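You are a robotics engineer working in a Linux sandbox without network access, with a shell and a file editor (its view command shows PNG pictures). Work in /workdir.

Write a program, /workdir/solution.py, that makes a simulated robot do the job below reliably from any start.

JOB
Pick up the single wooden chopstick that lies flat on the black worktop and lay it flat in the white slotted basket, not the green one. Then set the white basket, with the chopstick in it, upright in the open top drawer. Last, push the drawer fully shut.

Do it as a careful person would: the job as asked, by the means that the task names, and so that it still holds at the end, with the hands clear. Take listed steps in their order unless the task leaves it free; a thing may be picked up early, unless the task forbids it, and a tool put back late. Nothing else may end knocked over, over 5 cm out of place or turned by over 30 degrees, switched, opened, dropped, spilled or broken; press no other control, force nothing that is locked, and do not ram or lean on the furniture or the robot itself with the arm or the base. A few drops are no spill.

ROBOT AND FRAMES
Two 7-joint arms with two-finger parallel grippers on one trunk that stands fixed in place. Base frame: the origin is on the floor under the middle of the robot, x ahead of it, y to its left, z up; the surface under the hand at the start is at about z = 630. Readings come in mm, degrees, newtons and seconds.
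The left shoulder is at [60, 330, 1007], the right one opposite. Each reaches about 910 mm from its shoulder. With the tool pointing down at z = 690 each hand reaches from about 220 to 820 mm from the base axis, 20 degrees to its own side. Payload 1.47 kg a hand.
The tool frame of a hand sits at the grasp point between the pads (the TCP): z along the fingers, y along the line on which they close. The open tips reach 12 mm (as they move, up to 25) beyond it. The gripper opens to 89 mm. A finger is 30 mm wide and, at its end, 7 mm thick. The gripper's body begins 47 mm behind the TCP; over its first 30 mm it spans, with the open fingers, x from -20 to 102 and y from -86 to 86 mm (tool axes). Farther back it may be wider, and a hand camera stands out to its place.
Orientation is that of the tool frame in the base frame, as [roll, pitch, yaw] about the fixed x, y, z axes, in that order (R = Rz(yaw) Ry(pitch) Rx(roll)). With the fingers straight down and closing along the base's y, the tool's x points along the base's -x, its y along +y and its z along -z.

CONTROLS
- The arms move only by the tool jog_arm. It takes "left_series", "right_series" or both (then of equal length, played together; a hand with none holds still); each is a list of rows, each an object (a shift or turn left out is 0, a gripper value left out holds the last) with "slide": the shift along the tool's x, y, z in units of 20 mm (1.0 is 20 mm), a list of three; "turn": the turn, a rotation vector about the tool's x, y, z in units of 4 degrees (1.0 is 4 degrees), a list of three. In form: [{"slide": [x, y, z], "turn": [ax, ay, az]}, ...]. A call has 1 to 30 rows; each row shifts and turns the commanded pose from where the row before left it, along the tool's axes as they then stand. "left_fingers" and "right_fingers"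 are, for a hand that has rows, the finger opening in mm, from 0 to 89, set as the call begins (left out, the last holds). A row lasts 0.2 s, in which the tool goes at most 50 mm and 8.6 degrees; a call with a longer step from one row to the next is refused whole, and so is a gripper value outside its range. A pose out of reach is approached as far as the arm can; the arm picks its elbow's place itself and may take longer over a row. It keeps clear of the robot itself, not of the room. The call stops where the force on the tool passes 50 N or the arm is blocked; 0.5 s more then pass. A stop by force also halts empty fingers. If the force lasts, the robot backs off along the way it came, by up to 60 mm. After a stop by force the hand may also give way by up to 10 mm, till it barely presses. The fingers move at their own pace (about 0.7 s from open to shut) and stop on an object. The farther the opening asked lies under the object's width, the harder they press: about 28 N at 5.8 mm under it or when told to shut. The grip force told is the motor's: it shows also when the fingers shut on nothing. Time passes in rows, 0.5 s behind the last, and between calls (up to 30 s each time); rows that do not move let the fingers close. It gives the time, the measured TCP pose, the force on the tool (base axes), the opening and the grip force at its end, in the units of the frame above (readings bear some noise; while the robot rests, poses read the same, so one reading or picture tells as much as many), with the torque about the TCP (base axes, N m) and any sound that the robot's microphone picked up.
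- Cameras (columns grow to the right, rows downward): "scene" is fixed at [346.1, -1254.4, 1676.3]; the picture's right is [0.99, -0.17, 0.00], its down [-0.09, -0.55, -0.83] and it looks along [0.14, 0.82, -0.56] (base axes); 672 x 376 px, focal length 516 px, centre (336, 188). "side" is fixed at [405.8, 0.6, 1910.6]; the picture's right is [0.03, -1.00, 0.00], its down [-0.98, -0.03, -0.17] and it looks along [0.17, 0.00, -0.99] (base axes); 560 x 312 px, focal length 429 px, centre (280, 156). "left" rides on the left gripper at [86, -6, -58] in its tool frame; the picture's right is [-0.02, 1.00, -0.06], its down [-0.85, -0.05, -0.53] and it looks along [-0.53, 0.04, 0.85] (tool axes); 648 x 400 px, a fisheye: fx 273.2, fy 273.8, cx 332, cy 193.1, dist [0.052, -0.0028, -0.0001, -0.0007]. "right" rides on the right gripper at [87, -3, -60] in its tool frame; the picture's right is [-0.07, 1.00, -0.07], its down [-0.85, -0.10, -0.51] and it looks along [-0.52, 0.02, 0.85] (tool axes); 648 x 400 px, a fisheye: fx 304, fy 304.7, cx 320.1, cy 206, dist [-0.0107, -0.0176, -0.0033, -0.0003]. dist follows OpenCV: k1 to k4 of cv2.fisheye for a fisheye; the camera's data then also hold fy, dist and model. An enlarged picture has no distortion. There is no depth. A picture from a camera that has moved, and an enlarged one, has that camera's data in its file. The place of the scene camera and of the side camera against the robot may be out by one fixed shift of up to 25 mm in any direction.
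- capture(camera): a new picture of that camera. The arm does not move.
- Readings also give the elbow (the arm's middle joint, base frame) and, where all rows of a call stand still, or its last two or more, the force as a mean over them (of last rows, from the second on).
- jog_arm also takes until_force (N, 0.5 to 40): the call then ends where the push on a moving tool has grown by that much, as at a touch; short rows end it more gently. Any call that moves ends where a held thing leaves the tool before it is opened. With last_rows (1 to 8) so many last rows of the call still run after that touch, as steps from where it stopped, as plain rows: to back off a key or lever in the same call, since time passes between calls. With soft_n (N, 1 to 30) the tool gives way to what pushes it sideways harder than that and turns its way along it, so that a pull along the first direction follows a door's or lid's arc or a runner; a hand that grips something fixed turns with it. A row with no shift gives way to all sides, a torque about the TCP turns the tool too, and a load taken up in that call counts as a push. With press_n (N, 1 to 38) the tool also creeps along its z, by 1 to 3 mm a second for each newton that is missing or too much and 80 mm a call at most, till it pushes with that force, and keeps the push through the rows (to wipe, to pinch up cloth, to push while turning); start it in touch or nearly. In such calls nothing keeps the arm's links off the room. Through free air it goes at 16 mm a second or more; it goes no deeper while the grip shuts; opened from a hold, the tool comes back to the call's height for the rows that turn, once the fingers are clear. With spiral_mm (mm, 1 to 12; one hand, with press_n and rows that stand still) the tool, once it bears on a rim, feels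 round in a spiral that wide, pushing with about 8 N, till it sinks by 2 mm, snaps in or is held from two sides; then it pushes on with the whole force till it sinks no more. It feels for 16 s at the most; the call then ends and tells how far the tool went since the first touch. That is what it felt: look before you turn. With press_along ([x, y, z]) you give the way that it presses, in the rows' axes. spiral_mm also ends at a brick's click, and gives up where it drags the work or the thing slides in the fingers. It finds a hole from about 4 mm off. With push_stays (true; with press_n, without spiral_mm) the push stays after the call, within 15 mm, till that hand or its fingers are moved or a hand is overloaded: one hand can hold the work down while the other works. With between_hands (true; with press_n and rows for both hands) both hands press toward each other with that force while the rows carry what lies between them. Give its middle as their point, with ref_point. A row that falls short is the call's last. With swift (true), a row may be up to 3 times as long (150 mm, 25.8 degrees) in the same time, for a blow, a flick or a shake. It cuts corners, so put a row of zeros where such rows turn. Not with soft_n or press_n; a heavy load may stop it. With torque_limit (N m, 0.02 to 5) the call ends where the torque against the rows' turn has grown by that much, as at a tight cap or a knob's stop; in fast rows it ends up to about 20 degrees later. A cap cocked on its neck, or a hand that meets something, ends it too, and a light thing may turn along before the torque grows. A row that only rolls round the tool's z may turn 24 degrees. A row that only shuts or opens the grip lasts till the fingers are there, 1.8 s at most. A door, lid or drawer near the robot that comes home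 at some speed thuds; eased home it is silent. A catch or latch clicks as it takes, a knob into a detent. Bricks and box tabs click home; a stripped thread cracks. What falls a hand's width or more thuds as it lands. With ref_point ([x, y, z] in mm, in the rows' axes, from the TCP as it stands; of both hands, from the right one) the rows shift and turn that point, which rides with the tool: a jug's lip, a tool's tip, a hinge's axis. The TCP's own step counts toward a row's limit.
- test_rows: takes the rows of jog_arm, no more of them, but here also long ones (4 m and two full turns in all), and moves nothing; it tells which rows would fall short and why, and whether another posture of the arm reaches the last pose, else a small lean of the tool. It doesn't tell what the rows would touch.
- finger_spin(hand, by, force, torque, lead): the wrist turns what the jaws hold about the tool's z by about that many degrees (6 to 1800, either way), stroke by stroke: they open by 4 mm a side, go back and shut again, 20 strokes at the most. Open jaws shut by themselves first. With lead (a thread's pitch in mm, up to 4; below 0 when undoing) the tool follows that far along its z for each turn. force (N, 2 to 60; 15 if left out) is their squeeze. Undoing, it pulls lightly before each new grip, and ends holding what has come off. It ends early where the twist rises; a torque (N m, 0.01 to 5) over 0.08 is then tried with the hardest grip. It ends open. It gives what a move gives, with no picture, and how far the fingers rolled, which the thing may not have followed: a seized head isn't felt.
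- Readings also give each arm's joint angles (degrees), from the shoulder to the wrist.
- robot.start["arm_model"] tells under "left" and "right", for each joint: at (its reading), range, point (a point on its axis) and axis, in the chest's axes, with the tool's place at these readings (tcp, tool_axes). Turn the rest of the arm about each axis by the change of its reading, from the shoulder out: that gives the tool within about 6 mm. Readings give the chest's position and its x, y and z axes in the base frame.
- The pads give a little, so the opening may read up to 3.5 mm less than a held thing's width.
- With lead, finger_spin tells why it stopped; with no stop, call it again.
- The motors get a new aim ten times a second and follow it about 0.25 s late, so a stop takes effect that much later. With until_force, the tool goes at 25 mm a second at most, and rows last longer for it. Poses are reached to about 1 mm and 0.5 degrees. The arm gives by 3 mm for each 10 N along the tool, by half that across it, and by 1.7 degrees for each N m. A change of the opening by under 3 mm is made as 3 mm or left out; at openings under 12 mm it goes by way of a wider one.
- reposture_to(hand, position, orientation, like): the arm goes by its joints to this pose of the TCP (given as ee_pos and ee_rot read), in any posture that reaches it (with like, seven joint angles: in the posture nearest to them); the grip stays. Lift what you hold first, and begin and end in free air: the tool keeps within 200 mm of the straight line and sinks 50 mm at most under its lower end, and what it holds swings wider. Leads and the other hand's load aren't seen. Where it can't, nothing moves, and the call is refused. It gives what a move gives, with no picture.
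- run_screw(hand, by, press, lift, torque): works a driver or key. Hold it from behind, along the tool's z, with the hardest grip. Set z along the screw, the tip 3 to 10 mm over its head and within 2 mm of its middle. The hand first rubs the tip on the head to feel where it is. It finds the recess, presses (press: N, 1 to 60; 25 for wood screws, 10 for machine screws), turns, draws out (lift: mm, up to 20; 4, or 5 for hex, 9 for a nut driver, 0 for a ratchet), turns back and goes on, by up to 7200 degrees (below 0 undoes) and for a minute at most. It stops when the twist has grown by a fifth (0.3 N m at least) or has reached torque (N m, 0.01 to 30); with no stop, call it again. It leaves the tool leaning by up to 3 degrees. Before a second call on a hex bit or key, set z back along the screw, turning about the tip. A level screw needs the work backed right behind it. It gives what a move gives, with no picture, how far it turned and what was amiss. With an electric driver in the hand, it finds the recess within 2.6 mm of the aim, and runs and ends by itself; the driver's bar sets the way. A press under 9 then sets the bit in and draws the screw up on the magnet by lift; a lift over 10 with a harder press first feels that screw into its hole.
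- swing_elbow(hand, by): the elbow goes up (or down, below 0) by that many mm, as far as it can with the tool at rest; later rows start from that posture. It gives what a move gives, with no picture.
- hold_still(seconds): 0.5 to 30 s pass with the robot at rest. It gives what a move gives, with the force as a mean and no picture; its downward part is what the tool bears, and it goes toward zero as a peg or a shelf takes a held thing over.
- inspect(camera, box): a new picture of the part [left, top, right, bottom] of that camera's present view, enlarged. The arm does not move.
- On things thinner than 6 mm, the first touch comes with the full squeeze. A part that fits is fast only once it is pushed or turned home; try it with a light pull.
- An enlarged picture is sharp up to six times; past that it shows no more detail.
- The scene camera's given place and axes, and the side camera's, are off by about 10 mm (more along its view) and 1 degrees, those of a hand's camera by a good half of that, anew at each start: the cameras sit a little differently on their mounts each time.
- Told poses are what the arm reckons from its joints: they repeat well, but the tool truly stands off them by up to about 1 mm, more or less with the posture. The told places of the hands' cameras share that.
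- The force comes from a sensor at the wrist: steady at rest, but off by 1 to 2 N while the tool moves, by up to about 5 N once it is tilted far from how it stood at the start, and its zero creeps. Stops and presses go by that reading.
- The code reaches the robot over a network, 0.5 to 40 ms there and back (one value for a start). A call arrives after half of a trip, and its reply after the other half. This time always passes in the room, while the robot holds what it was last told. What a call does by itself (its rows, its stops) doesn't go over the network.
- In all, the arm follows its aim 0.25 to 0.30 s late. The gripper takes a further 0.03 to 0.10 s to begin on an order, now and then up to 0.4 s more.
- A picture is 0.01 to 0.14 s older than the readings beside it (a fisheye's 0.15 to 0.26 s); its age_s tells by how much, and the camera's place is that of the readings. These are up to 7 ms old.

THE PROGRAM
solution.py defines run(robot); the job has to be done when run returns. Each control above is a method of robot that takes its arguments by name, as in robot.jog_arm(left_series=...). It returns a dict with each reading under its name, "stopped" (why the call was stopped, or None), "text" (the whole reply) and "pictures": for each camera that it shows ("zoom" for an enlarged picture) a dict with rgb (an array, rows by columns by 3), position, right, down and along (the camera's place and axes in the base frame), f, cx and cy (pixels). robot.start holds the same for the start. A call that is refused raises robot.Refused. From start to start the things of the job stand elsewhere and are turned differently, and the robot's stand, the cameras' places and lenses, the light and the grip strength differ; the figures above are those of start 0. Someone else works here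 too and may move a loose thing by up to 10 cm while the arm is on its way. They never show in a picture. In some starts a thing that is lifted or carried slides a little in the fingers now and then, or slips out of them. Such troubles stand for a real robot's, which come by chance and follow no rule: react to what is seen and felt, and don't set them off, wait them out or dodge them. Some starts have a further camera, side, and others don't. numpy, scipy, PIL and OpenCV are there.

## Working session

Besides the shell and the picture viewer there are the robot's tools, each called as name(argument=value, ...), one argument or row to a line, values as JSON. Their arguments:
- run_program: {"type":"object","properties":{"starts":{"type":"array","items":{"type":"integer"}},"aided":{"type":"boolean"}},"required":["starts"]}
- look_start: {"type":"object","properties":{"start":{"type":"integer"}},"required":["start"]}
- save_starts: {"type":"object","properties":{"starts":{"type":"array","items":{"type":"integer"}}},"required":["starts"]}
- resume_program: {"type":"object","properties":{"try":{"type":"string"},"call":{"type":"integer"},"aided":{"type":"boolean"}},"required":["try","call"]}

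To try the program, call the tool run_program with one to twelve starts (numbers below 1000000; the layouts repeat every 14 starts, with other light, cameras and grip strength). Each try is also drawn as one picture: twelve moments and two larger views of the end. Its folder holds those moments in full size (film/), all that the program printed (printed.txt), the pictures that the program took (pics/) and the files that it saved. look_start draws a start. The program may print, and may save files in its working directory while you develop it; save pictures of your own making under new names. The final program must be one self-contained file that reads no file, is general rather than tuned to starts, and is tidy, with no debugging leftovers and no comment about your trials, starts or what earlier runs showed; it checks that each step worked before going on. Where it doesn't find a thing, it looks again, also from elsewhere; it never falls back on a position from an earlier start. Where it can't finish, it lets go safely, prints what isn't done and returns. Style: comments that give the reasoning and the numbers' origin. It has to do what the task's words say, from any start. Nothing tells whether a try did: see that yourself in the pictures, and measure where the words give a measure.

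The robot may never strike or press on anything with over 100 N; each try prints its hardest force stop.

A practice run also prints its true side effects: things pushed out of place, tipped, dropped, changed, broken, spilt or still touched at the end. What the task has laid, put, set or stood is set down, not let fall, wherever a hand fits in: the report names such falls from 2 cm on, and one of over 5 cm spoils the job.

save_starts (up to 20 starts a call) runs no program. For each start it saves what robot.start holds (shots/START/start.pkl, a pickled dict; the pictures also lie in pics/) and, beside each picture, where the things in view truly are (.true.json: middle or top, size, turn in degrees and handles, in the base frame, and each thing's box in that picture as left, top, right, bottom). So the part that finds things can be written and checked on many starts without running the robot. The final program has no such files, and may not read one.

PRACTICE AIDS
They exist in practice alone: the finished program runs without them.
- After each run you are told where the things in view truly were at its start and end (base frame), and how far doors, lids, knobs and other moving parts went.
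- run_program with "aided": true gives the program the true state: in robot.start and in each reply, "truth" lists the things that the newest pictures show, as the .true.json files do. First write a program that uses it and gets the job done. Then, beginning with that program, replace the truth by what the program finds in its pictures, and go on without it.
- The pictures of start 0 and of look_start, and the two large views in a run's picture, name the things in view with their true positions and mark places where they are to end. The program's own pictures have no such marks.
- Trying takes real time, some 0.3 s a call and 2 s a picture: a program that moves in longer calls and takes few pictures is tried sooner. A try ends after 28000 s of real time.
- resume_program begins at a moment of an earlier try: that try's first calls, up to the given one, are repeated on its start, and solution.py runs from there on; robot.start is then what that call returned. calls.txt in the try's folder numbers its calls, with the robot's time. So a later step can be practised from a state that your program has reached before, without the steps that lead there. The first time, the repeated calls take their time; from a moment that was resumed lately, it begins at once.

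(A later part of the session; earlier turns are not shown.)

run_program(
  starts=[704296,192723,463120,29653,403300,754561,518452,339715,720222,298473,137600,260241],
)

```text
start 704296: the program ran to its end; ended at 213 s after 92 calls; force stops 0; side effects: none; picture: runs/043_start704296/film.png
truly, at the start (base frame, mm): chopstick middle [850.0, 308.0, 855.0], turned 81.0 degrees; white basket top [768.0, 29.0, 855.0], turned 66.0 degrees; slotted basket middle [765.0, 31.0, 875.0], turned 66.0 degrees; top drawer inside top [603.0, -305.0, 631.0], turned -90.0 degrees; top drawer middle [593.0, -305.0, 665.0], slid to 261.6 (shut 0.0, open 420.0)
truly, at the end (base frame, mm): chopstick middle [796.0, -230.0, 638.0], turned 89.0 degrees; slotted basket middle [787.0, -232.0, 655.0], turned 90.0 degrees; top drawer middle [854.0, -307.0, 665.0], slid to -0.0 (shut 0.0, open 420.0)
truly, parts that move: top drawer slides from 0 (shut) to 420 (open) mm: 261.6 at the start, -0 to 261.6 on the way, -0 at the end; kitchen scale tare button slides from 0 (shut) to 2 (open) mm: -0 at the start, -0 to -0 on the way, -0 at the end; crockery cupboard door turns from 0 (shut) to 92 (open) degrees: 0 at the start, 0 to 0 on the way, 0 at the end
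Done: the chopstick is in the white basket, and that is in the shut drawer.

start 192723: the program ran to its end; ended at 187 s after 83 calls; force stops 0; side effects: none; picture: runs/043_start192723/film.png
truly, at the start (base frame, mm): chopstick middle [732.0, 389.0, 844.0], turned -57.0 degrees; white basket top [691.0, 204.0, 845.0], turned 171.0 degrees; slotted basket middle [690.0, 200.0, 865.0], turned 171.0 degrees; top drawer inside top [549.0, -307.0, 621.0], turned -88.0 degrees; top drawer middle [539.0, -307.0, 655.0], slid to 297.9 (shut 0.0, open 420.0)
truly, at the end (base frame, mm): chopstick middle [811.0, -227.0, 628.0], turned 92.0 degrees; slotted basket middle [790.0, -226.0, 645.0], turned 92.0 degrees; top drawer middle [836.0, -298.0, 655.0], slid to -0.0 (shut 0.0, open 420.0)
truly, parts that move: top drawer slides from 0 (shut) to 420 (open) mm: 297.9 at the start, 0 to 297.9 on the way, -0 at the end; kitchen scale tare button slides from 0 (shut) to 2 (open) mm: -0 at the start, -0 to -0 on the way, -0 at the end
Done: the chopstick is in the white basket, and that is in the shut drawer.

start 463120: the program ran to its end; ended at 172 s after 73 calls; force stops 0; side effects: none; picture: runs/043_start463120/film.png
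truly, at the start (base frame, mm): chopstick middle [784.0, 301.0, 853.0], turned -28.0 degrees; white basket top [702.0, 18.0, 853.0], turned -99.0 degrees; slotted basket middle [706.0, 18.0, 874.0], turned -99.0 degrees; top drawer inside top [558.0, -400.0, 630.0], turned -96.0 degrees; top drawer middle [548.0, -399.0, 663.0], slid to 280.0 (shut 0.0, open 420.0)
truly, at the end (base frame, mm): chopstick middle [793.0, -349.0, 637.0], turned -96.0 degrees; slotted basket middle [792.0, -344.0, 653.0], turned -95.0 degrees; top drawer middle [826.0, -426.0, 663.0], slid to -0.0 (shut 0.0, open 420.0)
truly, parts that move: top drawer slides from 0 (shut) to 420 (open) mm: 280 at the start, 0 to 280 on the way, -0 at the end; kitchen scale tare button slides from 0 (shut) to 2 (open) mm: -0 at the start, -0 to -0 on the way, -0 at the end
Done: the chopstick is in the white basket, and that is in the shut drawer.

start 29653: the program ran to its end; ended at 181 s after 83 calls; force stops 0; side effects: none; picture: runs/043_start29653/film.png
truly, at the start (base frame, mm): chopstick middle [803.0, 350.0, 845.0], turned 89.0 degrees; white basket top [731.0, 93.0, 845.0], turned -171.0 degrees; slotted basket middle [732.0, 89.0, 865.0], turned -171.0 degrees; top drawer inside top [586.0, -288.0, 621.0], turned -92.0 degrees; top drawer middle [575.0, -288.0, 655.0], slid to 280.0 (shut 0.0, open 420.0)
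truly, at the end (base frame, mm): chopstick middle [807.0, -298.0, 629.0], turned -89.0 degrees; slotted basket middle [805.0, -296.0, 645.0], turned 89.0 degrees; top drawer middle [855.0, -297.0, 655.0], slid to -0.0 (shut 0.0, open 420.0)
truly, parts that move: top drawer slides from 0 (shut) to 420 (open) mm: 280 at the start, 0 to 280 on the way, -0 at the end; kitchen scale tare button slides from 0 (shut) to 2 (open) mm: -0 at the start, -0 to -0 on the way, -0 at the end; crockery cupboard door turns from 0 (shut) to 92 (open) degrees: 0 at the start, 0 to 0 on the way, 0 at the end
Done: the chopstick is in the white basket, and that is in the shut drawer.

start 403300: the program ran to its end; ended at 195 s after 87 calls; force stops 0; side effects: none; picture: runs/043_start403300/film.png
truly, at the start (base frame, mm): chopstick middle [170.0, 944.0, 844.0], turned -67.0 degrees; white basket top [379.0, 684.0, 845.0], turned 108.0 degrees; slotted basket middle [376.0, 683.0, 865.0], turned 108.0 degrees; top drawer inside top [657.0, 256.0, 621.0], turned -40.0 degrees; top drawer middle [650.0, 248.0, 655.0], slid to 280.0 (shut 0.0, open 420.0); kitchen scale tare button middle [228.0, 966.0, 860.0], slid to -0.0 (shut 0.0, open 2.0); kitchen scale middle [306.0, 1032.0, 850.0], turned -82.0 degrees
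truly, at the end (base frame, mm): chopstick middle [807.0, 432.0, 628.0], turned 142.0 degrees; slotted basket middle [805.0, 429.0, 645.0], turned -40.0 degrees; top drawer middle [830.0, 462.0, 655.0], slid to -0.0 (shut 0.0, open 420.0)
truly, parts that move: top drawer slides from 0 (shut) to 420 (open) mm: 280 at the start, 0 to 280 on the way, -0 at the end; kitchen scale tare button slides from 0 (shut) to 2 (open) mm: -0 at the start, -0 to -0 on the way, -0 at the end
Done: the chopstick is in the white basket, and that is in the shut drawer.

start 754561: the program ran to its end; ended at 175 s after 75 calls; force stops 0; side effects: none; picture: runs/043_start754561/film.png
truly, at the start (base frame, mm): chopstick middle [773.0, 308.0, 848.0], turned 27.0 degrees; white basket top [711.0, -12.0, 849.0], turned 65.0 degrees; slotted basket middle [708.0, -10.0, 869.0], turned 65.0 degrees; top drawer inside top [518.0, -257.0, 625.0], turned -93.0 degrees; top drawer middle [507.0, -256.0, 659.0], slid to 307.2 (shut 0.0, open 420.0)
truly, at the end (base frame, mm): chopstick middle [805.0, -266.0, 632.0], turned -95.0 degrees; slotted basket middle [786.0, -264.0, 649.0], turned 87.0 degrees; top drawer middle [814.0, -270.0, 659.0], slid to -0.0 (shut 0.0, open 420.0)
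truly, parts that move: top drawer slides from 0 (shut) to 420 (open) mm: 307.2 at the start, 0 to 307.2 on the way, -0 at the end; kitchen scale tare button slides from 0 (shut) to 2 (open) mm: -0 at the start, -0 to -0 on the way, -0 at the end; crockery cupboard door turns from 0 (shut) to 92 (open) degrees: 0 at the start, 0 to 0 on the way, 0 at the end
Done: the chopstick is in the white basket, and that is in the shut drawer.

start 518452: the program ran to its end; ended at 185 s after 83 calls; force stops 0; side effects: none; picture: runs/043_start518452/film.png
truly, at the start (base frame, mm): chopstick middle [417.0, 789.0, 843.0], turned -82.0 degrees; white basket top [678.0, 387.0, 844.0], turned -74.0 degrees; slotted basket middle [681.0, 388.0, 864.0], turned -74.0 degrees; top drawer inside top [695.0, 145.0, 620.0], turned -51.0 degrees; top drawer middle [687.0, 138.0, 654.0], slid to 294.7 (shut 0.0, open 420.0)
truly, at the end (base frame, mm): chopstick middle [901.0, 307.0, 627.0], turned -53.0 degrees; slotted basket middle [896.0, 302.0, 644.0], turned -52.0 degrees; top drawer middle [915.0, 324.0, 654.0], slid to -0.0 (shut 0.0, open 420.0)
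truly, parts that move: top drawer slides from 0 (shut) to 420 (open) mm: 294.7 at the start, 0 to 294.7 on the way, -0 at the end; kitchen scale tare button slides from 0 (shut) to 2 (open) mm: -0 at the start, -0 to -0 on the way, -0 at the end; middle drawer slides from 0 (shut) to 420 (open) mm: 0 at the start, 0 to 0 on the way, 0 at the end
Done: the chopstick is in the white basket, and that is in the shut drawer.

start 339715: the program ran to its end; ended at 184 s after 89 calls; force stops 0; side effects: none; picture: runs/043_start339715/film.png
truly, at the start (base frame, mm): chopstick middle [547.0, 713.0, 849.0], turned -27.0 degrees; white basket top [518.0, 544.0, 849.0], turned -64.0 degrees; slotted basket middle [521.0, 545.0, 869.0], turned -64.0 degrees; top drawer inside top [625.0, 219.0, 625.0], turned -45.0 degrees; top drawer middle [618.0, 211.0, 659.0], slid to 304.4 (shut 0.0, open 420.0)
truly, at the end (base frame, mm): chopstick middle [780.0, 372.0, 633.0], turned -47.0 degrees; slotted basket middle [775.0, 367.0, 649.0], turned -45.0 degrees; top drawer middle [833.0, 426.0, 659.0], slid to -0.0 (shut 0.0, open 420.0)
truly, parts that move: top drawer slides from 0 (shut) to 420 (open) mm: 304.4 at the start, -0 to 304.4 on the way, -0 at the end; kitchen scale tare button slides from 0 (shut) to 2 (open) mm: -0 at the start, -0 to -0 on the way, -0 at the end
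Done: the chopstick is in the white basket, and that is in the shut drawer.

start 720222: the program ran to its end; ended at 183 s after 83 calls; force stops 0; side effects: none; picture: runs/043_start720222/film.png
truly, at the start (base frame, mm): chopstick middle [754.0, 427.0, 851.0], turned -82.0 degrees; white basket top [792.0, 22.0, 851.0], turned 176.0 degrees; slotted basket middle [791.0, 19.0, 871.0], turned 176.0 degrees; top drawer inside top [646.0, -249.0, 627.0], turned -88.0 degrees; top drawer middle [635.0, -249.0, 661.0], slid to 280.0 (shut 0.0, open 420.0)
truly, at the end (base frame, mm): chopstick middle [810.0, -167.0, 634.0], turned 94.0 degrees; slotted basket middle [796.0, -168.0, 651.0], turned 93.0 degrees; top drawer middle [915.0, -239.0, 661.0], slid to -0.0 (shut 0.0, open 420.0)
truly, parts that move: top drawer slides from 0 (shut) to 420 (open) mm: 280 at the start, -0 to 280 on the way, -0 at the end; kitchen scale tare button slides from 0 (shut) to 2 (open) mm: -0 at the start, -0 to -0 on the way, -0 at the end; middle drawer slides from 0 (shut) to 420 (open) mm: 0 at the start, 0 to 0 on the way, 0 at the end
Done: the chopstick is in the white basket, and that is in the shut drawer.

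start 298473: the program ran to its end; ended at 174 s after 74 calls; force stops 0; side effects: none; picture: runs/043_start298473/film.png
truly, at the start (base frame, mm): chopstick middle [749.0, 530.0, 860.0], turned 157.0 degrees; white basket top [791.0, 227.0, 860.0], turned -157.0 degrees; slotted basket middle [793.0, 224.0, 881.0], turned -157.0 degrees; top drawer inside top [660.0, -271.0, 637.0], turned -91.0 degrees; top drawer middle [650.0, -271.0, 670.0], slid to 254.6 (shut 0.0, open 420.0)
truly, at the end (base frame, mm): chopstick middle [791.0, -275.0, 644.0], turned 91.0 degrees; slotted basket middle [782.0, -276.0, 660.0], turned 89.0 degrees; top drawer middle [904.0, -274.0, 670.0], slid to -0.0 (shut 0.0, open 420.0)
truly, parts that move: top drawer slides from 0 (shut) to 420 (open) mm: 254.6 at the start, -0 to 254.6 on the way, -0 at the end; kitchen scale tare button slides from 0 (shut) to 2 (open) mm: -0 at the start, -0 to -0 on the way, -0 at the end
Done: the chopstick is in the white basket, and that is in the shut drawer.

start 137600: the program ran to its end; ended at 161 s after 72 calls; force stops 0; side effects: none; picture: runs/043_start137600/film.png
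truly, at the start (base frame, mm): chopstick middle [708.0, 196.0, 851.0], turned 164.0 degrees; white basket top [652.0, -79.0, 852.0], turned -85.0 degrees; slotted basket middle [656.0, -78.0, 872.0], turned -85.0 degrees; top drawer inside top [535.0, -276.0, 628.0], turned -95.0 degrees; top drawer middle [525.0, -275.0, 662.0], slid to 280.0 (shut 0.0, open 420.0)
truly, at the end (base frame, mm): chopstick middle [756.0, -274.0, 635.0], turned 85.0 degrees; slotted basket middle [756.0, -275.0, 652.0], turned -96.0 degrees; top drawer middle [804.0, -297.0, 662.0], slid to -0.0 (shut 0.0, open 420.0)
truly, parts that move: top drawer slides from 0 (shut) to 420 (open) mm: 280 at the start, -0 to 280 on the way, -0 at the end; kitchen scale tare button slides from 0 (shut) to 2 (open) mm: -0 at the start, -0 to -0 on the way, -0 at the end
Done: the chopstick is in the white basket, and that is in the shut drawer.

start 260241: the program ran to its end; ended at 172 s after 75 calls; force stops 0; side effects: none; picture: runs/043_start260241/film.png
truly, at the start (base frame, mm): chopstick middle [360.0, 797.0, 846.0], turned -121.0 degrees; white basket top [531.0, 570.0, 847.0], turned -25.0 degrees; slotted basket middle [532.0, 573.0, 867.0], turned -25.0 degrees; top drawer inside top [653.0, 147.0, 623.0], turned -52.0 degrees; top drawer middle [644.0, 140.0, 657.0], slid to 304.0 (shut 0.0, open 420.0)
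truly, at the end (base frame, mm): chopstick middle [828.0, 275.0, 630.0], turned 128.0 degrees; slotted basket middle [819.0, 270.0, 647.0], turned -52.0 degrees; top drawer middle [884.0, 327.0, 657.0], slid to -0.0 (shut 0.0, open 420.0)
truly, parts that move: top drawer slides from 0 (shut) to 420 (open) mm: 304 at the start, 0 to 304 on the way, -0 at the end; kitchen scale tare button slides from 0 (shut) to 2 (open) mm: -0 at the start, -0 to -0 on the way, -0 at the end; middle drawer slides from 0 (shut) to 420 (open) mm: 0 at the start, 0 to 0 on the way, 0 at the end
Done: the chopstick is in the white basket, and that is in the shut drawer.
```

```bash
cd /workdir && cmp solution.py keep/solution_043.py && echo same && wc solution.py && grep -n -i -E "DEV|truth|open\(|pickle|start [0-9]|earlier run|trial|debug" solution.py | head -20
```

```text
same
 1772 10598 86439 solution.py
```

run_program(
  starts=[821880,238095,248274,8861,15356,389943,401002,309952,311105,536469,581145,370562],
)

```text
start 821880: the program ran to its end; ended at 176 s after 80 calls; force stops 0; side effects: none; picture: runs/044_start821880/film.png
truly, at the start (base frame, mm): chopstick middle [857.0, 317.0, 850.0], turned 178.0 degrees; white basket top [757.0, -104.0, 851.0], turned -32.0 degrees; slotted basket middle [759.0, -101.0, 871.0], turned -32.0 degrees; top drawer inside top [612.0, -300.0, 627.0], turned -89.0 degrees; top drawer middle [601.0, -300.0, 661.0], slid to 269.3 (shut 0.0, open 420.0)
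truly, at the end (base frame, mm): chopstick middle [767.0, -288.0, 634.0], turned 91.0 degrees; slotted basket middle [762.0, -291.0, 651.0], turned -89.0 degrees; top drawer middle [870.0, -295.0, 661.0], slid to -0.0 (shut 0.0, open 420.0)
truly, parts that move: top drawer slides from 0 (shut) to 420 (open) mm: 269.3 at the start, 0 to 269.3 on the way, -0 at the end; kitchen scale tare button slides from 0 (shut) to 2 (open) mm: -0 at the start, -0 to -0 on the way, -0 at the end; crockery cupboard door turns from 0 (shut) to 92 (open) degrees: 0 at the start, 0 to 0 on the way, 0 at the end
Done: the chopstick is in the white basket, and that is in the shut drawer.

start 238095: the program ran to its end; ended at 166 s after 73 calls; force stops 0; side effects: none; picture: runs/044_start238095/film.png
truly, at the start (base frame, mm): chopstick middle [763.0, 504.0, 845.0], turned -16.0 degrees; white basket top [749.0, -95.0, 845.0], turned -52.0 degrees; slotted basket middle [752.0, -92.0, 865.0], turned -52.0 degrees; top drawer inside top [594.0, -323.0, 621.0], turned -91.0 degrees; top drawer middle [583.0, -323.0, 655.0], slid to 280.0 (shut 0.0, open 420.0)
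truly, at the end (base frame, mm): chopstick middle [815.0, -331.0, 629.0], turned -93.0 degrees; slotted basket middle [815.0, -328.0, 645.0], turned -92.0 degrees; top drawer middle [863.0, -328.0, 655.0], slid to -0.0 (shut 0.0, open 420.0)
truly, parts that move: top drawer slides from 0 (shut) to 420 (open) mm: 280 at the start, 0 to 280 on the way, -0 at the end; kitchen scale tare button slides from 0 (shut) to 2 (open) mm: -0 at the start, -0 to -0 on the way, -0 at the end; middle drawer slides from 0 (shut) to 420 (open) mm: 0 at the start, 0 to 0 on the way, 0 at the end
Done: the chopstick is in the white basket, and that is in the shut drawer.

start 248274: the program ran to its end; ended at 207 s after 91 calls; force stops 0; side effects: none; picture: runs/044_start248274/film.png
truly, at the start (base frame, mm): chopstick middle [850.0, 308.0, 855.0], turned 81.0 degrees; white basket top [768.0, 29.0, 855.0], turned 66.0 degrees; slotted basket middle [765.0, 31.0, 875.0], turned 66.0 degrees; top drawer inside top [603.0, -305.0, 631.0], turned -90.0 degrees; top drawer middle [593.0, -305.0, 665.0], slid to 261.6 (shut 0.0, open 420.0)
truly, at the end (base frame, mm): chopstick middle [802.0, -225.0, 638.0], turned 89.0 degrees; slotted basket middle [793.0, -227.0, 655.0], turned 90.0 degrees; top drawer middle [854.0, -307.0, 665.0], slid to -0.0 (shut 0.0, open 420.0)
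truly, parts that move: top drawer slides from 0 (shut) to 420 (open) mm: 261.6 at the start, 0 to 261.6 on the way, -0 at the end; kitchen scale tare button slides from 0 (shut) to 2 (open) mm: -0 at the start, -0 to -0 on the way, -0 at the end; crockery cupboard door turns from 0 (shut) to 92 (open) degrees: 0 at the start, 0 to 0 on the way, 0 at the end; middle drawer slides from 0 (shut) to 420 (open) mm: 0 at the start, 0 to 0 on the way, 0 at the end
Done: the chopstick is in the white basket, and that is in the shut drawer.

start 8861: the program ran to its end; ended at 173 s after 76 calls; force stops 0; side effects: none; picture: runs/044_start8861/film.png
truly, at the start (base frame, mm): chopstick middle [732.0, 389.0, 844.0], turned -57.0 degrees; white basket top [691.0, 204.0, 845.0], turned 171.0 degrees; slotted basket middle [690.0, 200.0, 865.0], turned 171.0 degrees; top drawer inside top [549.0, -307.0, 621.0], turned -88.0 degrees; top drawer middle [539.0, -307.0, 655.0], slid to 297.9 (shut 0.0, open 420.0)
truly, at the end (base frame, mm): chopstick middle [821.0, -222.0, 628.0], turned 90.0 degrees; slotted basket middle [784.0, -222.0, 645.0], turned 91.0 degrees; top drawer middle [836.0, -298.0, 655.0], slid to 0.0 (shut 0.0, open 420.0)
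truly, parts that move: top drawer slides from 0 (shut) to 420 (open) mm: 297.9 at the start, 0 to 297.9 on the way, 0 at the end; kitchen scale tare button slides from 0 (shut) to 2 (open) mm: -0 at the start, -0 to -0 on the way, -0 at the end
Done: the chopstick is in the white basket, and that is in the shut drawer.

start 15356: the program ran to its end; ended at 208 s after 91 calls; force stops 0; side effects: none; picture: runs/044_start15356/film.png
truly, at the start (base frame, mm): chopstick middle [850.0, 308.0, 855.0], turned 81.0 degrees; white basket top [768.0, 29.0, 855.0], turned 66.0 degrees; slotted basket middle [765.0, 31.0, 875.0], turned 66.0 degrees; top drawer inside top [603.0, -305.0, 631.0], turned -90.0 degrees; top drawer middle [593.0, -305.0, 665.0], slid to 261.6 (shut 0.0, open 420.0)
truly, at the end (base frame, mm): chopstick middle [805.0, -222.0, 638.0], turned 88.0 degrees; slotted basket middle [793.0, -224.0, 655.0], turned 90.0 degrees; top drawer middle [854.0, -307.0, 665.0], slid to -0.0 (shut 0.0, open 420.0)
truly, parts that move: top drawer slides from 0 (shut) to 420 (open) mm: 261.6 at the start, 0 to 261.6 on the way, -0 at the end; kitchen scale tare button slides from 0 (shut) to 2 (open) mm: -0 at the start, -0 to -0 on the way, -0 at the end; crockery cupboard door turns from 0 (shut) to 92 (open) degrees: 0 at the start, 0 to 0 on the way, 0 at the end
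Done: the chopstick is in the white basket, and that is in the shut drawer.

start 389943: the program ran to its end; ended at 241 s after 115 calls; force stops 0; side effects: none; picture: runs/044_start389943/film.png
truly, at the start (base frame, mm): chopstick middle [803.0, 349.0, 845.0], turned 89.0 degrees; white basket top [731.0, 92.0, 845.0], turned -171.0 degrees; slotted basket middle [732.0, 89.0, 865.0], turned -171.0 degrees; top drawer inside top [586.0, -288.0, 621.0], turned -92.0 degrees; top drawer middle [575.0, -288.0, 655.0], slid to 280.0 (shut 0.0, open 420.0)
truly, at the end (base frame, mm): chopstick middle [845.0, -295.0, 629.0], turned -92.0 degrees; slotted basket middle [806.0, -294.0, 645.0], turned 88.0 degrees; top drawer middle [855.0, -297.0, 655.0], slid to -0.0 (shut 0.0, open 420.0)
truly, parts that move: top drawer slides from 0 (shut) to 420 (open) mm: 280 at the start, 0 to 280 on the way, -0 at the end; kitchen scale tare button slides from 0 (shut) to 2 (open) mm: -0 at the start, -0 to -0 on the way, -0 at the end; crockery cupboard door turns from 0 (shut) to 92 (open) degrees: 0 at the start, 0 to 0 on the way, 0 at the end; middle drawer slides from 0 (shut) to 420 (open) mm: 0 at the start, 0 to 0 on the way, 0 at the end
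Trouble: the left arm was stopped: stopped in row 11 (left hand): the held thing left the tool; the commanded pose is now the measured one.
Done: the chopstick is in the white basket, and that is in the shut drawer.

start 401002: the program ran to its end; ended at 217 s after 101 calls; force stops 0; side effects: none; picture: runs/044_start401002/film.png
truly, at the start (base frame, mm): chopstick middle [784.0, 301.0, 853.0], turned -28.0 degrees; white basket top [702.0, 18.0, 853.0], turned -99.0 degrees; slotted basket middle [706.0, 18.0, 874.0], turned -99.0 degrees; top drawer inside top [558.0, -400.0, 630.0], turned -96.0 degrees; top drawer middle [548.0, -399.0, 663.0], slid to 280.0 (shut 0.0, open 420.0)
truly, at the end (base frame, mm): chopstick middle [788.0, -359.0, 637.0], turned -96.0 degrees; slotted basket middle [791.0, -359.0, 653.0], turned -95.0 degrees; top drawer middle [826.0, -426.0, 663.0], slid to -0.0 (shut 0.0, open 420.0)
truly, parts that move: top drawer slides from 0 (shut) to 420 (open) mm: 280 at the start, -0 to 280 on the way, -0 at the end; kitchen scale tare button slides from 0 (shut) to 2 (open) mm: -0 at the start, -0 to -0 on the way, -0 at the end; crockery cupboard door turns from 0 (shut) to 92 (open) degrees: 0 at the start, 0 to 0 on the way, 0 at the end; middle drawer slides from 0 (shut) to 420 (open) mm: 0 at the start, 0 to 0 on the way, 0 at the end
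Trouble: the chopstick hung askew in the fingers.
Done: the chopstick is in the white basket, and that is in the shut drawer.

start 309952: the program ran to its end; ended at 179 s after 84 calls; force stops 0; side effects: none; picture: runs/044_start309952/film.png
truly, at the start (base frame, mm): chopstick middle [754.0, 427.0, 851.0], turned -82.0 degrees; white basket top [792.0, 22.0, 851.0], turned 176.0 degrees; slotted basket middle [791.0, 19.0, 871.0], turned 176.0 degrees; top drawer inside top [646.0, -249.0, 627.0], turned -88.0 degrees; top drawer middle [635.0, -249.0, 661.0], slid to 280.0 (shut 0.0, open 420.0)
truly, at the end (base frame, mm): chopstick middle [805.0, -159.0, 634.0], turned 94.0 degrees; slotted basket middle [794.0, -161.0, 651.0], turned 93.0 degrees; top drawer middle [915.0, -239.0, 661.0], slid to -0.0 (shut 0.0, open 420.0)
truly, parts that move: top drawer slides from 0 (shut) to 420 (open) mm: 280 at the start, 0 to 280 on the way, -0 at the end; kitchen scale tare button slides from 0 (shut) to 2 (open) mm: -0 at the start, -0 to -0 on the way, -0 at the end; middle drawer slides from 0 (shut) to 420 (open) mm: 0 at the start, 0 to 0 on the way, 0 at the end
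Done: the chopstick is in the white basket, and that is in the shut drawer.

start 311105: the program ran to its end; ended at 177 s after 81 calls; force stops 0; side effects: none; picture: runs/044_start311105/film.png
truly, at the start (base frame, mm): chopstick middle [763.0, 504.0, 845.0], turned -16.0 degrees; white basket top [749.0, -95.0, 845.0], turned -52.0 degrees; slotted basket middle [752.0, -92.0, 865.0], turned -52.0 degrees; top drawer inside top [594.0, -323.0, 621.0], turned -91.0 degrees; top drawer middle [583.0, -323.0, 655.0], slid to 280.0 (shut 0.0, open 420.0)
truly, at the end (base frame, mm): chopstick middle [824.0, -330.0, 629.0], turned -93.0 degrees; slotted basket middle [820.0, -329.0, 645.0], turned -92.0 degrees; top drawer middle [863.0, -328.0, 655.0], slid to -0.0 (shut 0.0, open 420.0)
truly, parts that move: top drawer slides from 0 (shut) to 420 (open) mm: 280 at the start, 0 to 280 on the way, -0 at the end; kitchen scale tare button slides from 0 (shut) to 2 (open) mm: -0 at the start, -0 to -0 on the way, -0 at the end
Done: the chopstick is in the white basket, and that is in the shut drawer.

start 536469: the program ran to its end; ended at 171 s after 74 calls; force stops 0; side effects: none; picture: runs/044_start536469/film.png
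truly, at the start (base frame, mm): chopstick middle [773.0, 308.0, 848.0], turned 27.0 degrees; white basket top [711.0, -12.0, 849.0], turned 65.0 degrees; slotted basket middle [708.0, -10.0, 869.0], turned 65.0 degrees; top drawer inside top [518.0, -257.0, 625.0], turned -93.0 degrees; top drawer middle [507.0, -256.0, 659.0], slid to 307.2 (shut 0.0, open 420.0)
truly, at the end (base frame, mm): chopstick middle [788.0, -272.0, 632.0], turned -94.0 degrees; slotted basket middle [778.0, -270.0, 649.0], turned 88.0 degrees; top drawer middle [814.0, -270.0, 659.0], slid to -0.0 (shut 0.0, open 420.0)
truly, parts that move: top drawer slides from 0 (shut) to 420 (open) mm: 307.2 at the start, -0 to 307.2 on the way, -0 at the end; kitchen scale tare button slides from 0 (shut) to 2 (open) mm: -0 at the start, -0 to -0 on the way, -0 at the end; crockery cupboard door turns from 0 (shut) to 92 (open) degrees: 0 at the start, 0 to 0 on the way, 0 at the end; middle drawer slides from 0 (shut) to 420 (open) mm: 0 at the start, 0 to 0 on the way, 0 at the end
Done: the chopstick is in the white basket, and that is in the shut drawer.

start 581145: the program ran to its end; ended at 166 s after 74 calls; force stops 0; side effects: none; picture: runs/044_start581145/film.png
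truly, at the start (base frame, mm): chopstick middle [547.0, 713.0, 849.0], turned -27.0 degrees; white basket top [518.0, 543.0, 849.0], turned -64.0 degrees; slotted basket middle [521.0, 545.0, 869.0], turned -64.0 degrees; top drawer inside top [625.0, 218.0, 625.0], turned -45.0 degrees; top drawer middle [618.0, 211.0, 659.0], slid to 304.4 (shut 0.0, open 420.0)
truly, at the end (base frame, mm): chopstick middle [778.0, 373.0, 633.0], turned -47.0 degrees; slotted basket middle [773.0, 368.0, 649.0], turned -45.0 degrees; top drawer middle [833.0, 426.0, 659.0], slid to -0.0 (shut 0.0, open 420.0)
truly, parts that move: top drawer slides from 0 (shut) to 420 (open) mm: 304.4 at the start, 0 to 304.4 on the way, -0 at the end; kitchen scale tare button slides from 0 (shut) to 2 (open) mm: -0 at the start, -0 to -0 on the way, -0 at the end
Done: the chopstick is in the white basket, and that is in the shut drawer.

start 370562: the program ran to its end; ended at 163 s after 73 calls; force stops 0; side effects: none; picture: runs/044_start370562/film.png
truly, at the start (base frame, mm): chopstick middle [857.0, 317.0, 850.0], turned 178.0 degrees; white basket top [757.0, -104.0, 851.0], turned -32.0 degrees; slotted basket middle [759.0, -101.0, 871.0], turned -32.0 degrees; top drawer inside top [612.0, -300.0, 627.0], turned -89.0 degrees; top drawer middle [601.0, -300.0, 661.0], slid to 269.3 (shut 0.0, open 420.0)
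truly, at the end (base frame, mm): chopstick middle [764.0, -297.0, 634.0], turned 91.0 degrees; slotted basket middle [763.0, -299.0, 651.0], turned -89.0 degrees; top drawer middle [870.0, -295.0, 661.0], slid to -0.0 (shut 0.0, open 420.0)
truly, parts that move: top drawer slides from 0 (shut) to 420 (open) mm: 269.3 at the start, 0 to 269.3 on the way, -0 at the end; kitchen scale tare button slides from 0 (shut) to 2 (open) mm: -0 at the start, -0 to -0 on the way, -0 at the end
Done: the chopstick is in the white basket, and that is in the shut drawer.
```

```bash
cd /workdir && for s in 389943 401002; do echo "== $s"; ls runs/044_start$s; cat runs/044_start$s/printed.txt; cut -c1-200 runs/044_start$s/calls.txt | head -120; done
```

```text
== 389943
calls.txt
film
film.png
pics
printed.txt
solution.py
Trouble: the left arm was stopped: stopped in row 11 (left hand): the held thing left the tool; the commanded pose is now the measured one.
Done: the chopstick is in the white basket, and that is in the shut drawer.
1 7.3 s jog_arm
2 12.1 s jog_arm
3 16.9 s jog_arm
4 17.7 s jog_arm
5 17.7 s capture
6 25.4 s jog_arm
7 26.2 s jog_arm
8 26.2 s capture
9 27.6 s jog_arm
10 28.9 s jog_arm
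11 30.3 s jog_arm
12 36.5 s jog_arm
13 37.5 s jog_arm
14 38.9 s jog_arm
15 40.5 s jog_arm
16 41.3 s jog_arm
17 42.7 s jog_arm
18 43.7 s jog_arm
19 46.9 s jog_arm
20 48.3 s jog_arm
21 50.0 s jog_arm
22 50.8 s jog_arm
23 52.4 s jog_arm
24 55.2 s jog_arm
25 56.0 s jog_arm
26 56.0 s capture
27 61.9 s jog_arm
28 62.6 s jog_arm
29 62.7 s capture
30 64.0 s jog_arm
31 66.4 s jog_arm
32 67.8 s jog_arm
33 71.2 s jog_arm
34 72.0 s jog_arm
35 72.0 s capture
36 73.0 s jog_arm
37 74.4 s jog_arm
38 77.2 s jog_arm
39 79.0 s jog_arm
40 81.6 s jog_arm
41 82.4 s jog_arm
42 82.4 s capture
43 87.5 s jog_arm
44 88.3 s jog_arm
45 88.3 s capture
46 93.5 s jog_arm
47 94.3 s jog_arm
48 94.3 s capture
49 96.0 s jog_arm
50 99.0 s jog_arm
51 100.6 s jog_arm
52 102.6 s jog_arm
53 103.4 s jog_arm
54 103.4 s capture
55 104.9 s jog_arm
56 107.5 s jog_arm
57 109.7 s jog_arm
58 112.7 s jog_arm
59 113.5 s jog_arm
60 113.5 s capture
61 116.2 s jog_arm
62 118.4 s jog_arm
63 119.2 s jog_arm
64 119.2 s capture
65 121.8 s jog_arm
66 125.2 s jog_arm
67 126.0 s jog_arm
68 126.0 s capture
69 128.8 s jog_arm
70 133.8 s jog_arm
71 134.6 s jog_arm
72 134.6 s capture
73 138.7 s jog_arm
74 139.4 s jog_arm
75 139.5 s capture
76 143.3 s jog_arm
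77 144.1 s jog_arm
78 144.1 s capture
79 148.3 s jog_arm
80 149.1 s jog_arm
81 149.2 s capture
82 150.9 s jog_arm
83 153.9 s jog_arm
84 155.5 s jog_arm
85 157.5 s jog_arm
86 158.3 s jog_arm
87 158.3 s capture
88 159.7 s jog_arm
89 163.9 s jog_arm
90 168.1 s jog_arm
91 168.9 s jog_arm
92 168.9 s capture
93 171.3 s jog_arm
94 177.9 s jog_arm
95 181.5 s jog_arm
96 182.2 s jog_arm
97 182.3 s capture
98 183.6 s jog_arm
99 184.8 s jog_arm
100 189.8 s jog_arm
101 191.2 s jog_arm
102 193.3 s jog_arm
103 198.9 s jog_arm
104 201.5 s jog_arm
105 202.3 s jog_arm
106 202.3 s capture
107 204.4 s jog_arm
108 207.6 s jog_arm
109 214.2 s jog_arm
110 215.0 s jog_arm
111 221.6 s jog_arm
112 228.0 s jog_arm
113 233.3 s jog_arm
114 236.1 s jog_arm
115 240.8 s jog_arm
== 401002
calls.txt
film
film.png
pics
printed.txt
solution.py
Trouble: the chopstick hung askew in the fingers.
Done: the chopstick is in the white basket, and that is in the shut drawer.
1 7.4 s jog_arm
2 11.4 s jog_arm
3 15.4 s jog_arm
4 16.2 s jog_arm
5 16.2 s capture
6 21.0 s jog_arm
7 21.8 s jog_arm
8 21.8 s capture
9 25.1 s jog_arm
10 25.8 s jog_arm
11 25.9 s capture
12 27.6 s jog_arm
13 28.9 s jog_arm
14 30.1 s jog_arm
15 36.0 s jog_arm
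16 36.8 s jog_arm
17 38.4 s jog_arm
18 41.2 s jog_arm
19 42.0 s jog_arm
20 42.0 s capture
21 43.0 s jog_arm
22 45.4 s jog_arm
23 46.6 s jog_arm
24 49.6 s jog_arm
25 50.6 s jog_arm
26 52.0 s jog_arm
27 55.0 s jog_arm
28 58.0 s jog_arm
29 58.7 s jog_arm
30 58.8 s capture
31 62.9 s jog_arm
32 63.7 s jog_arm
33 63.7 s capture
34 66.6 s jog_arm
35 67.4 s jog_arm
36 67.5 s capture
37 69.1 s jog_arm
38 70.5 s jog_arm
39 71.9 s jog_arm
40 78.1 s jog_arm
41 78.8 s jog_arm
42 80.2 s jog_arm
43 83.0 s jog_arm
44 83.8 s jog_arm
45 83.8 s capture
46 89.2 s jog_arm
47 90.0 s jog_arm
48 90.1 s capture
49 91.4 s jog_arm
50 94.0 s jog_arm
51 95.1 s jog_arm
52 99.1 s jog_arm
53 99.9 s jog_arm
54 100.0 s capture
55 101.0 s jog_arm
56 102.3 s jog_arm
57 105.1 s jog_arm
58 106.9 s jog_arm
59 110.9 s jog_arm
60 111.7 s jog_arm
61 111.7 s capture
62 116.1 s jog_arm
63 116.9 s jog_arm
64 116.9 s capture
65 123.0 s jog_arm
66 123.8 s jog_arm
67 123.8 s capture
68 125.5 s jog_arm
69 128.5 s jog_arm
70 129.8 s jog_arm
71 131.8 s jog_arm
72 132.6 s jog_arm
73 132.6 s capture
74 134.1 s jog_arm
75 138.1 s jog_arm
76 142.1 s jog_arm
77 142.9 s jog_arm
78 142.9 s capture
79 144.7 s jog_arm
80 151.3 s jog_arm
81 154.8 s jog_arm
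82 155.6 s jog_arm
83 155.7 s capture
84 157.0 s jog_arm
85 158.2 s jog_arm
86 163.1 s jog_arm
87 164.5 s jog_arm
88 166.7 s jog_arm
89 172.3 s jog_arm
90 174.9 s jog_arm
91 175.6 s jog_arm
92 175.7 s capture
93 177.8 s jog_arm
94 180.8 s jog_arm
95 187.4 s jog_arm
96 188.2 s jog_arm
97 194.8 s jog_arm
98 202.0 s jog_arm
99 208.1 s jog_arm
100 211.0 s jog_arm
101 216.6 s jog_arm
```

View /workdir/runs/044_start389943/film.png

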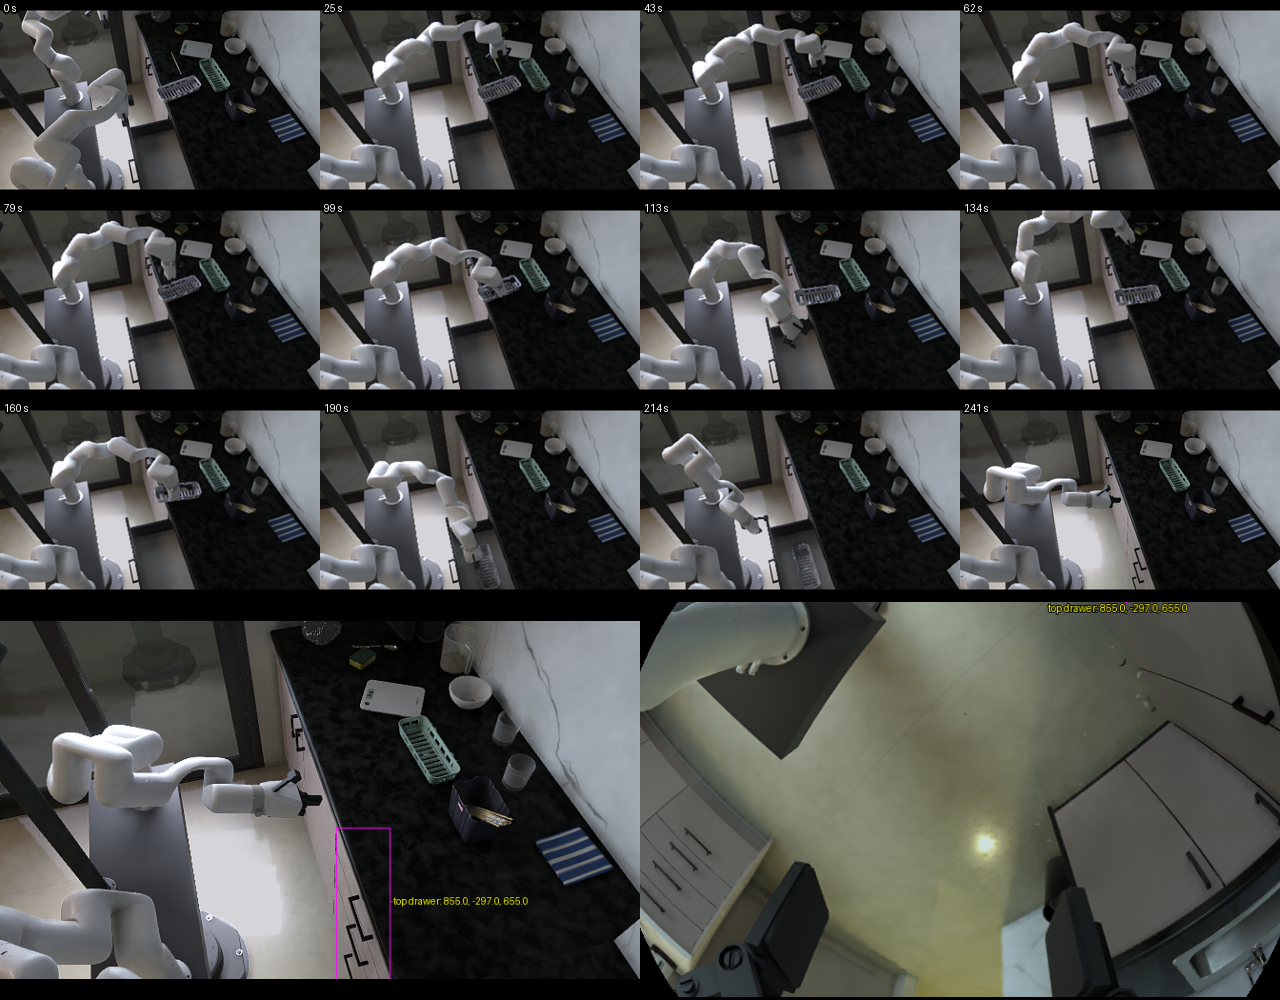

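View /workdir/runs/044_start401002/film.png

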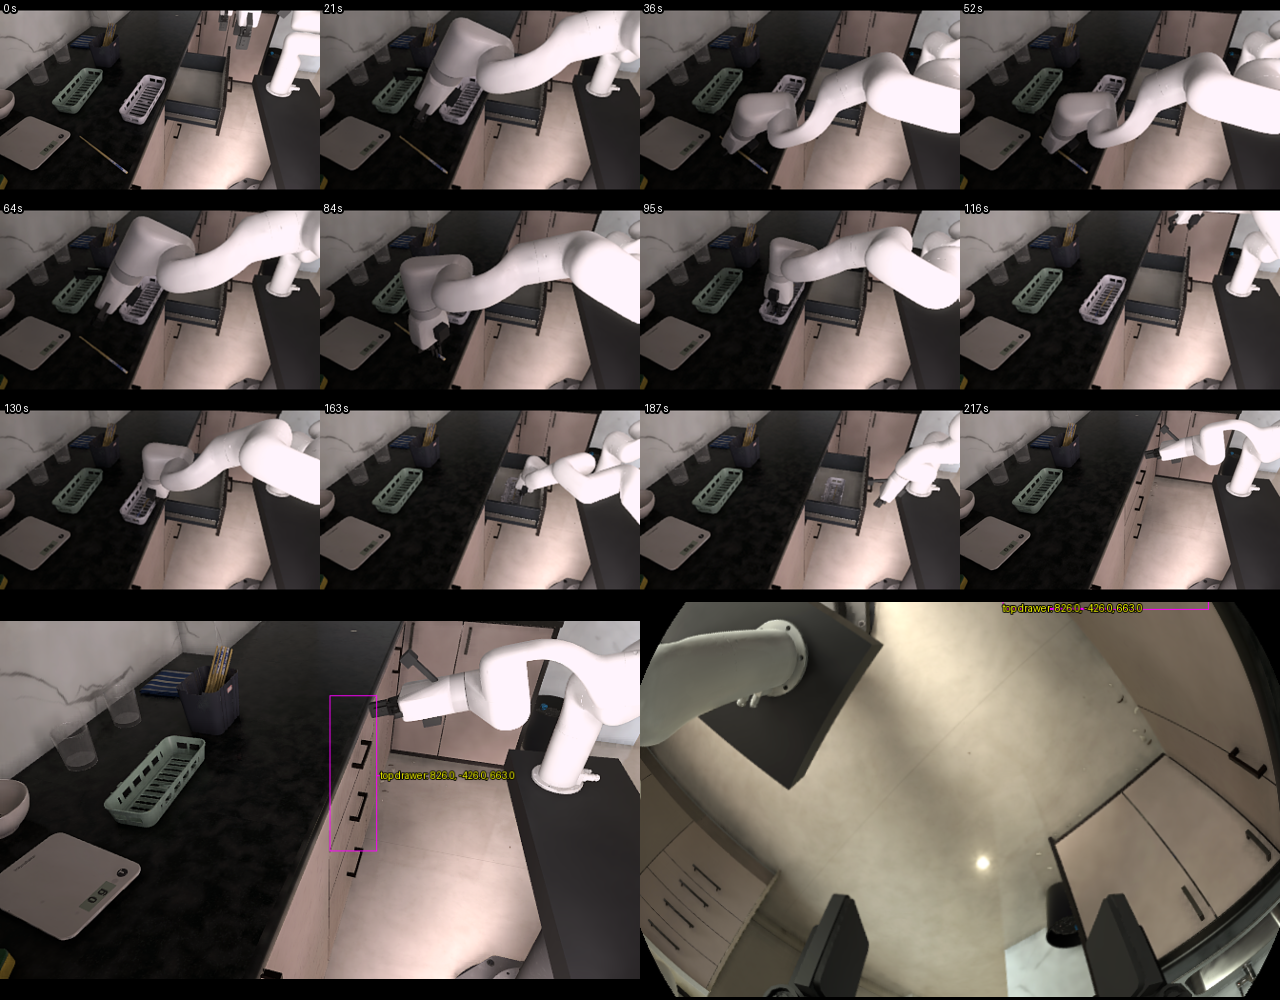

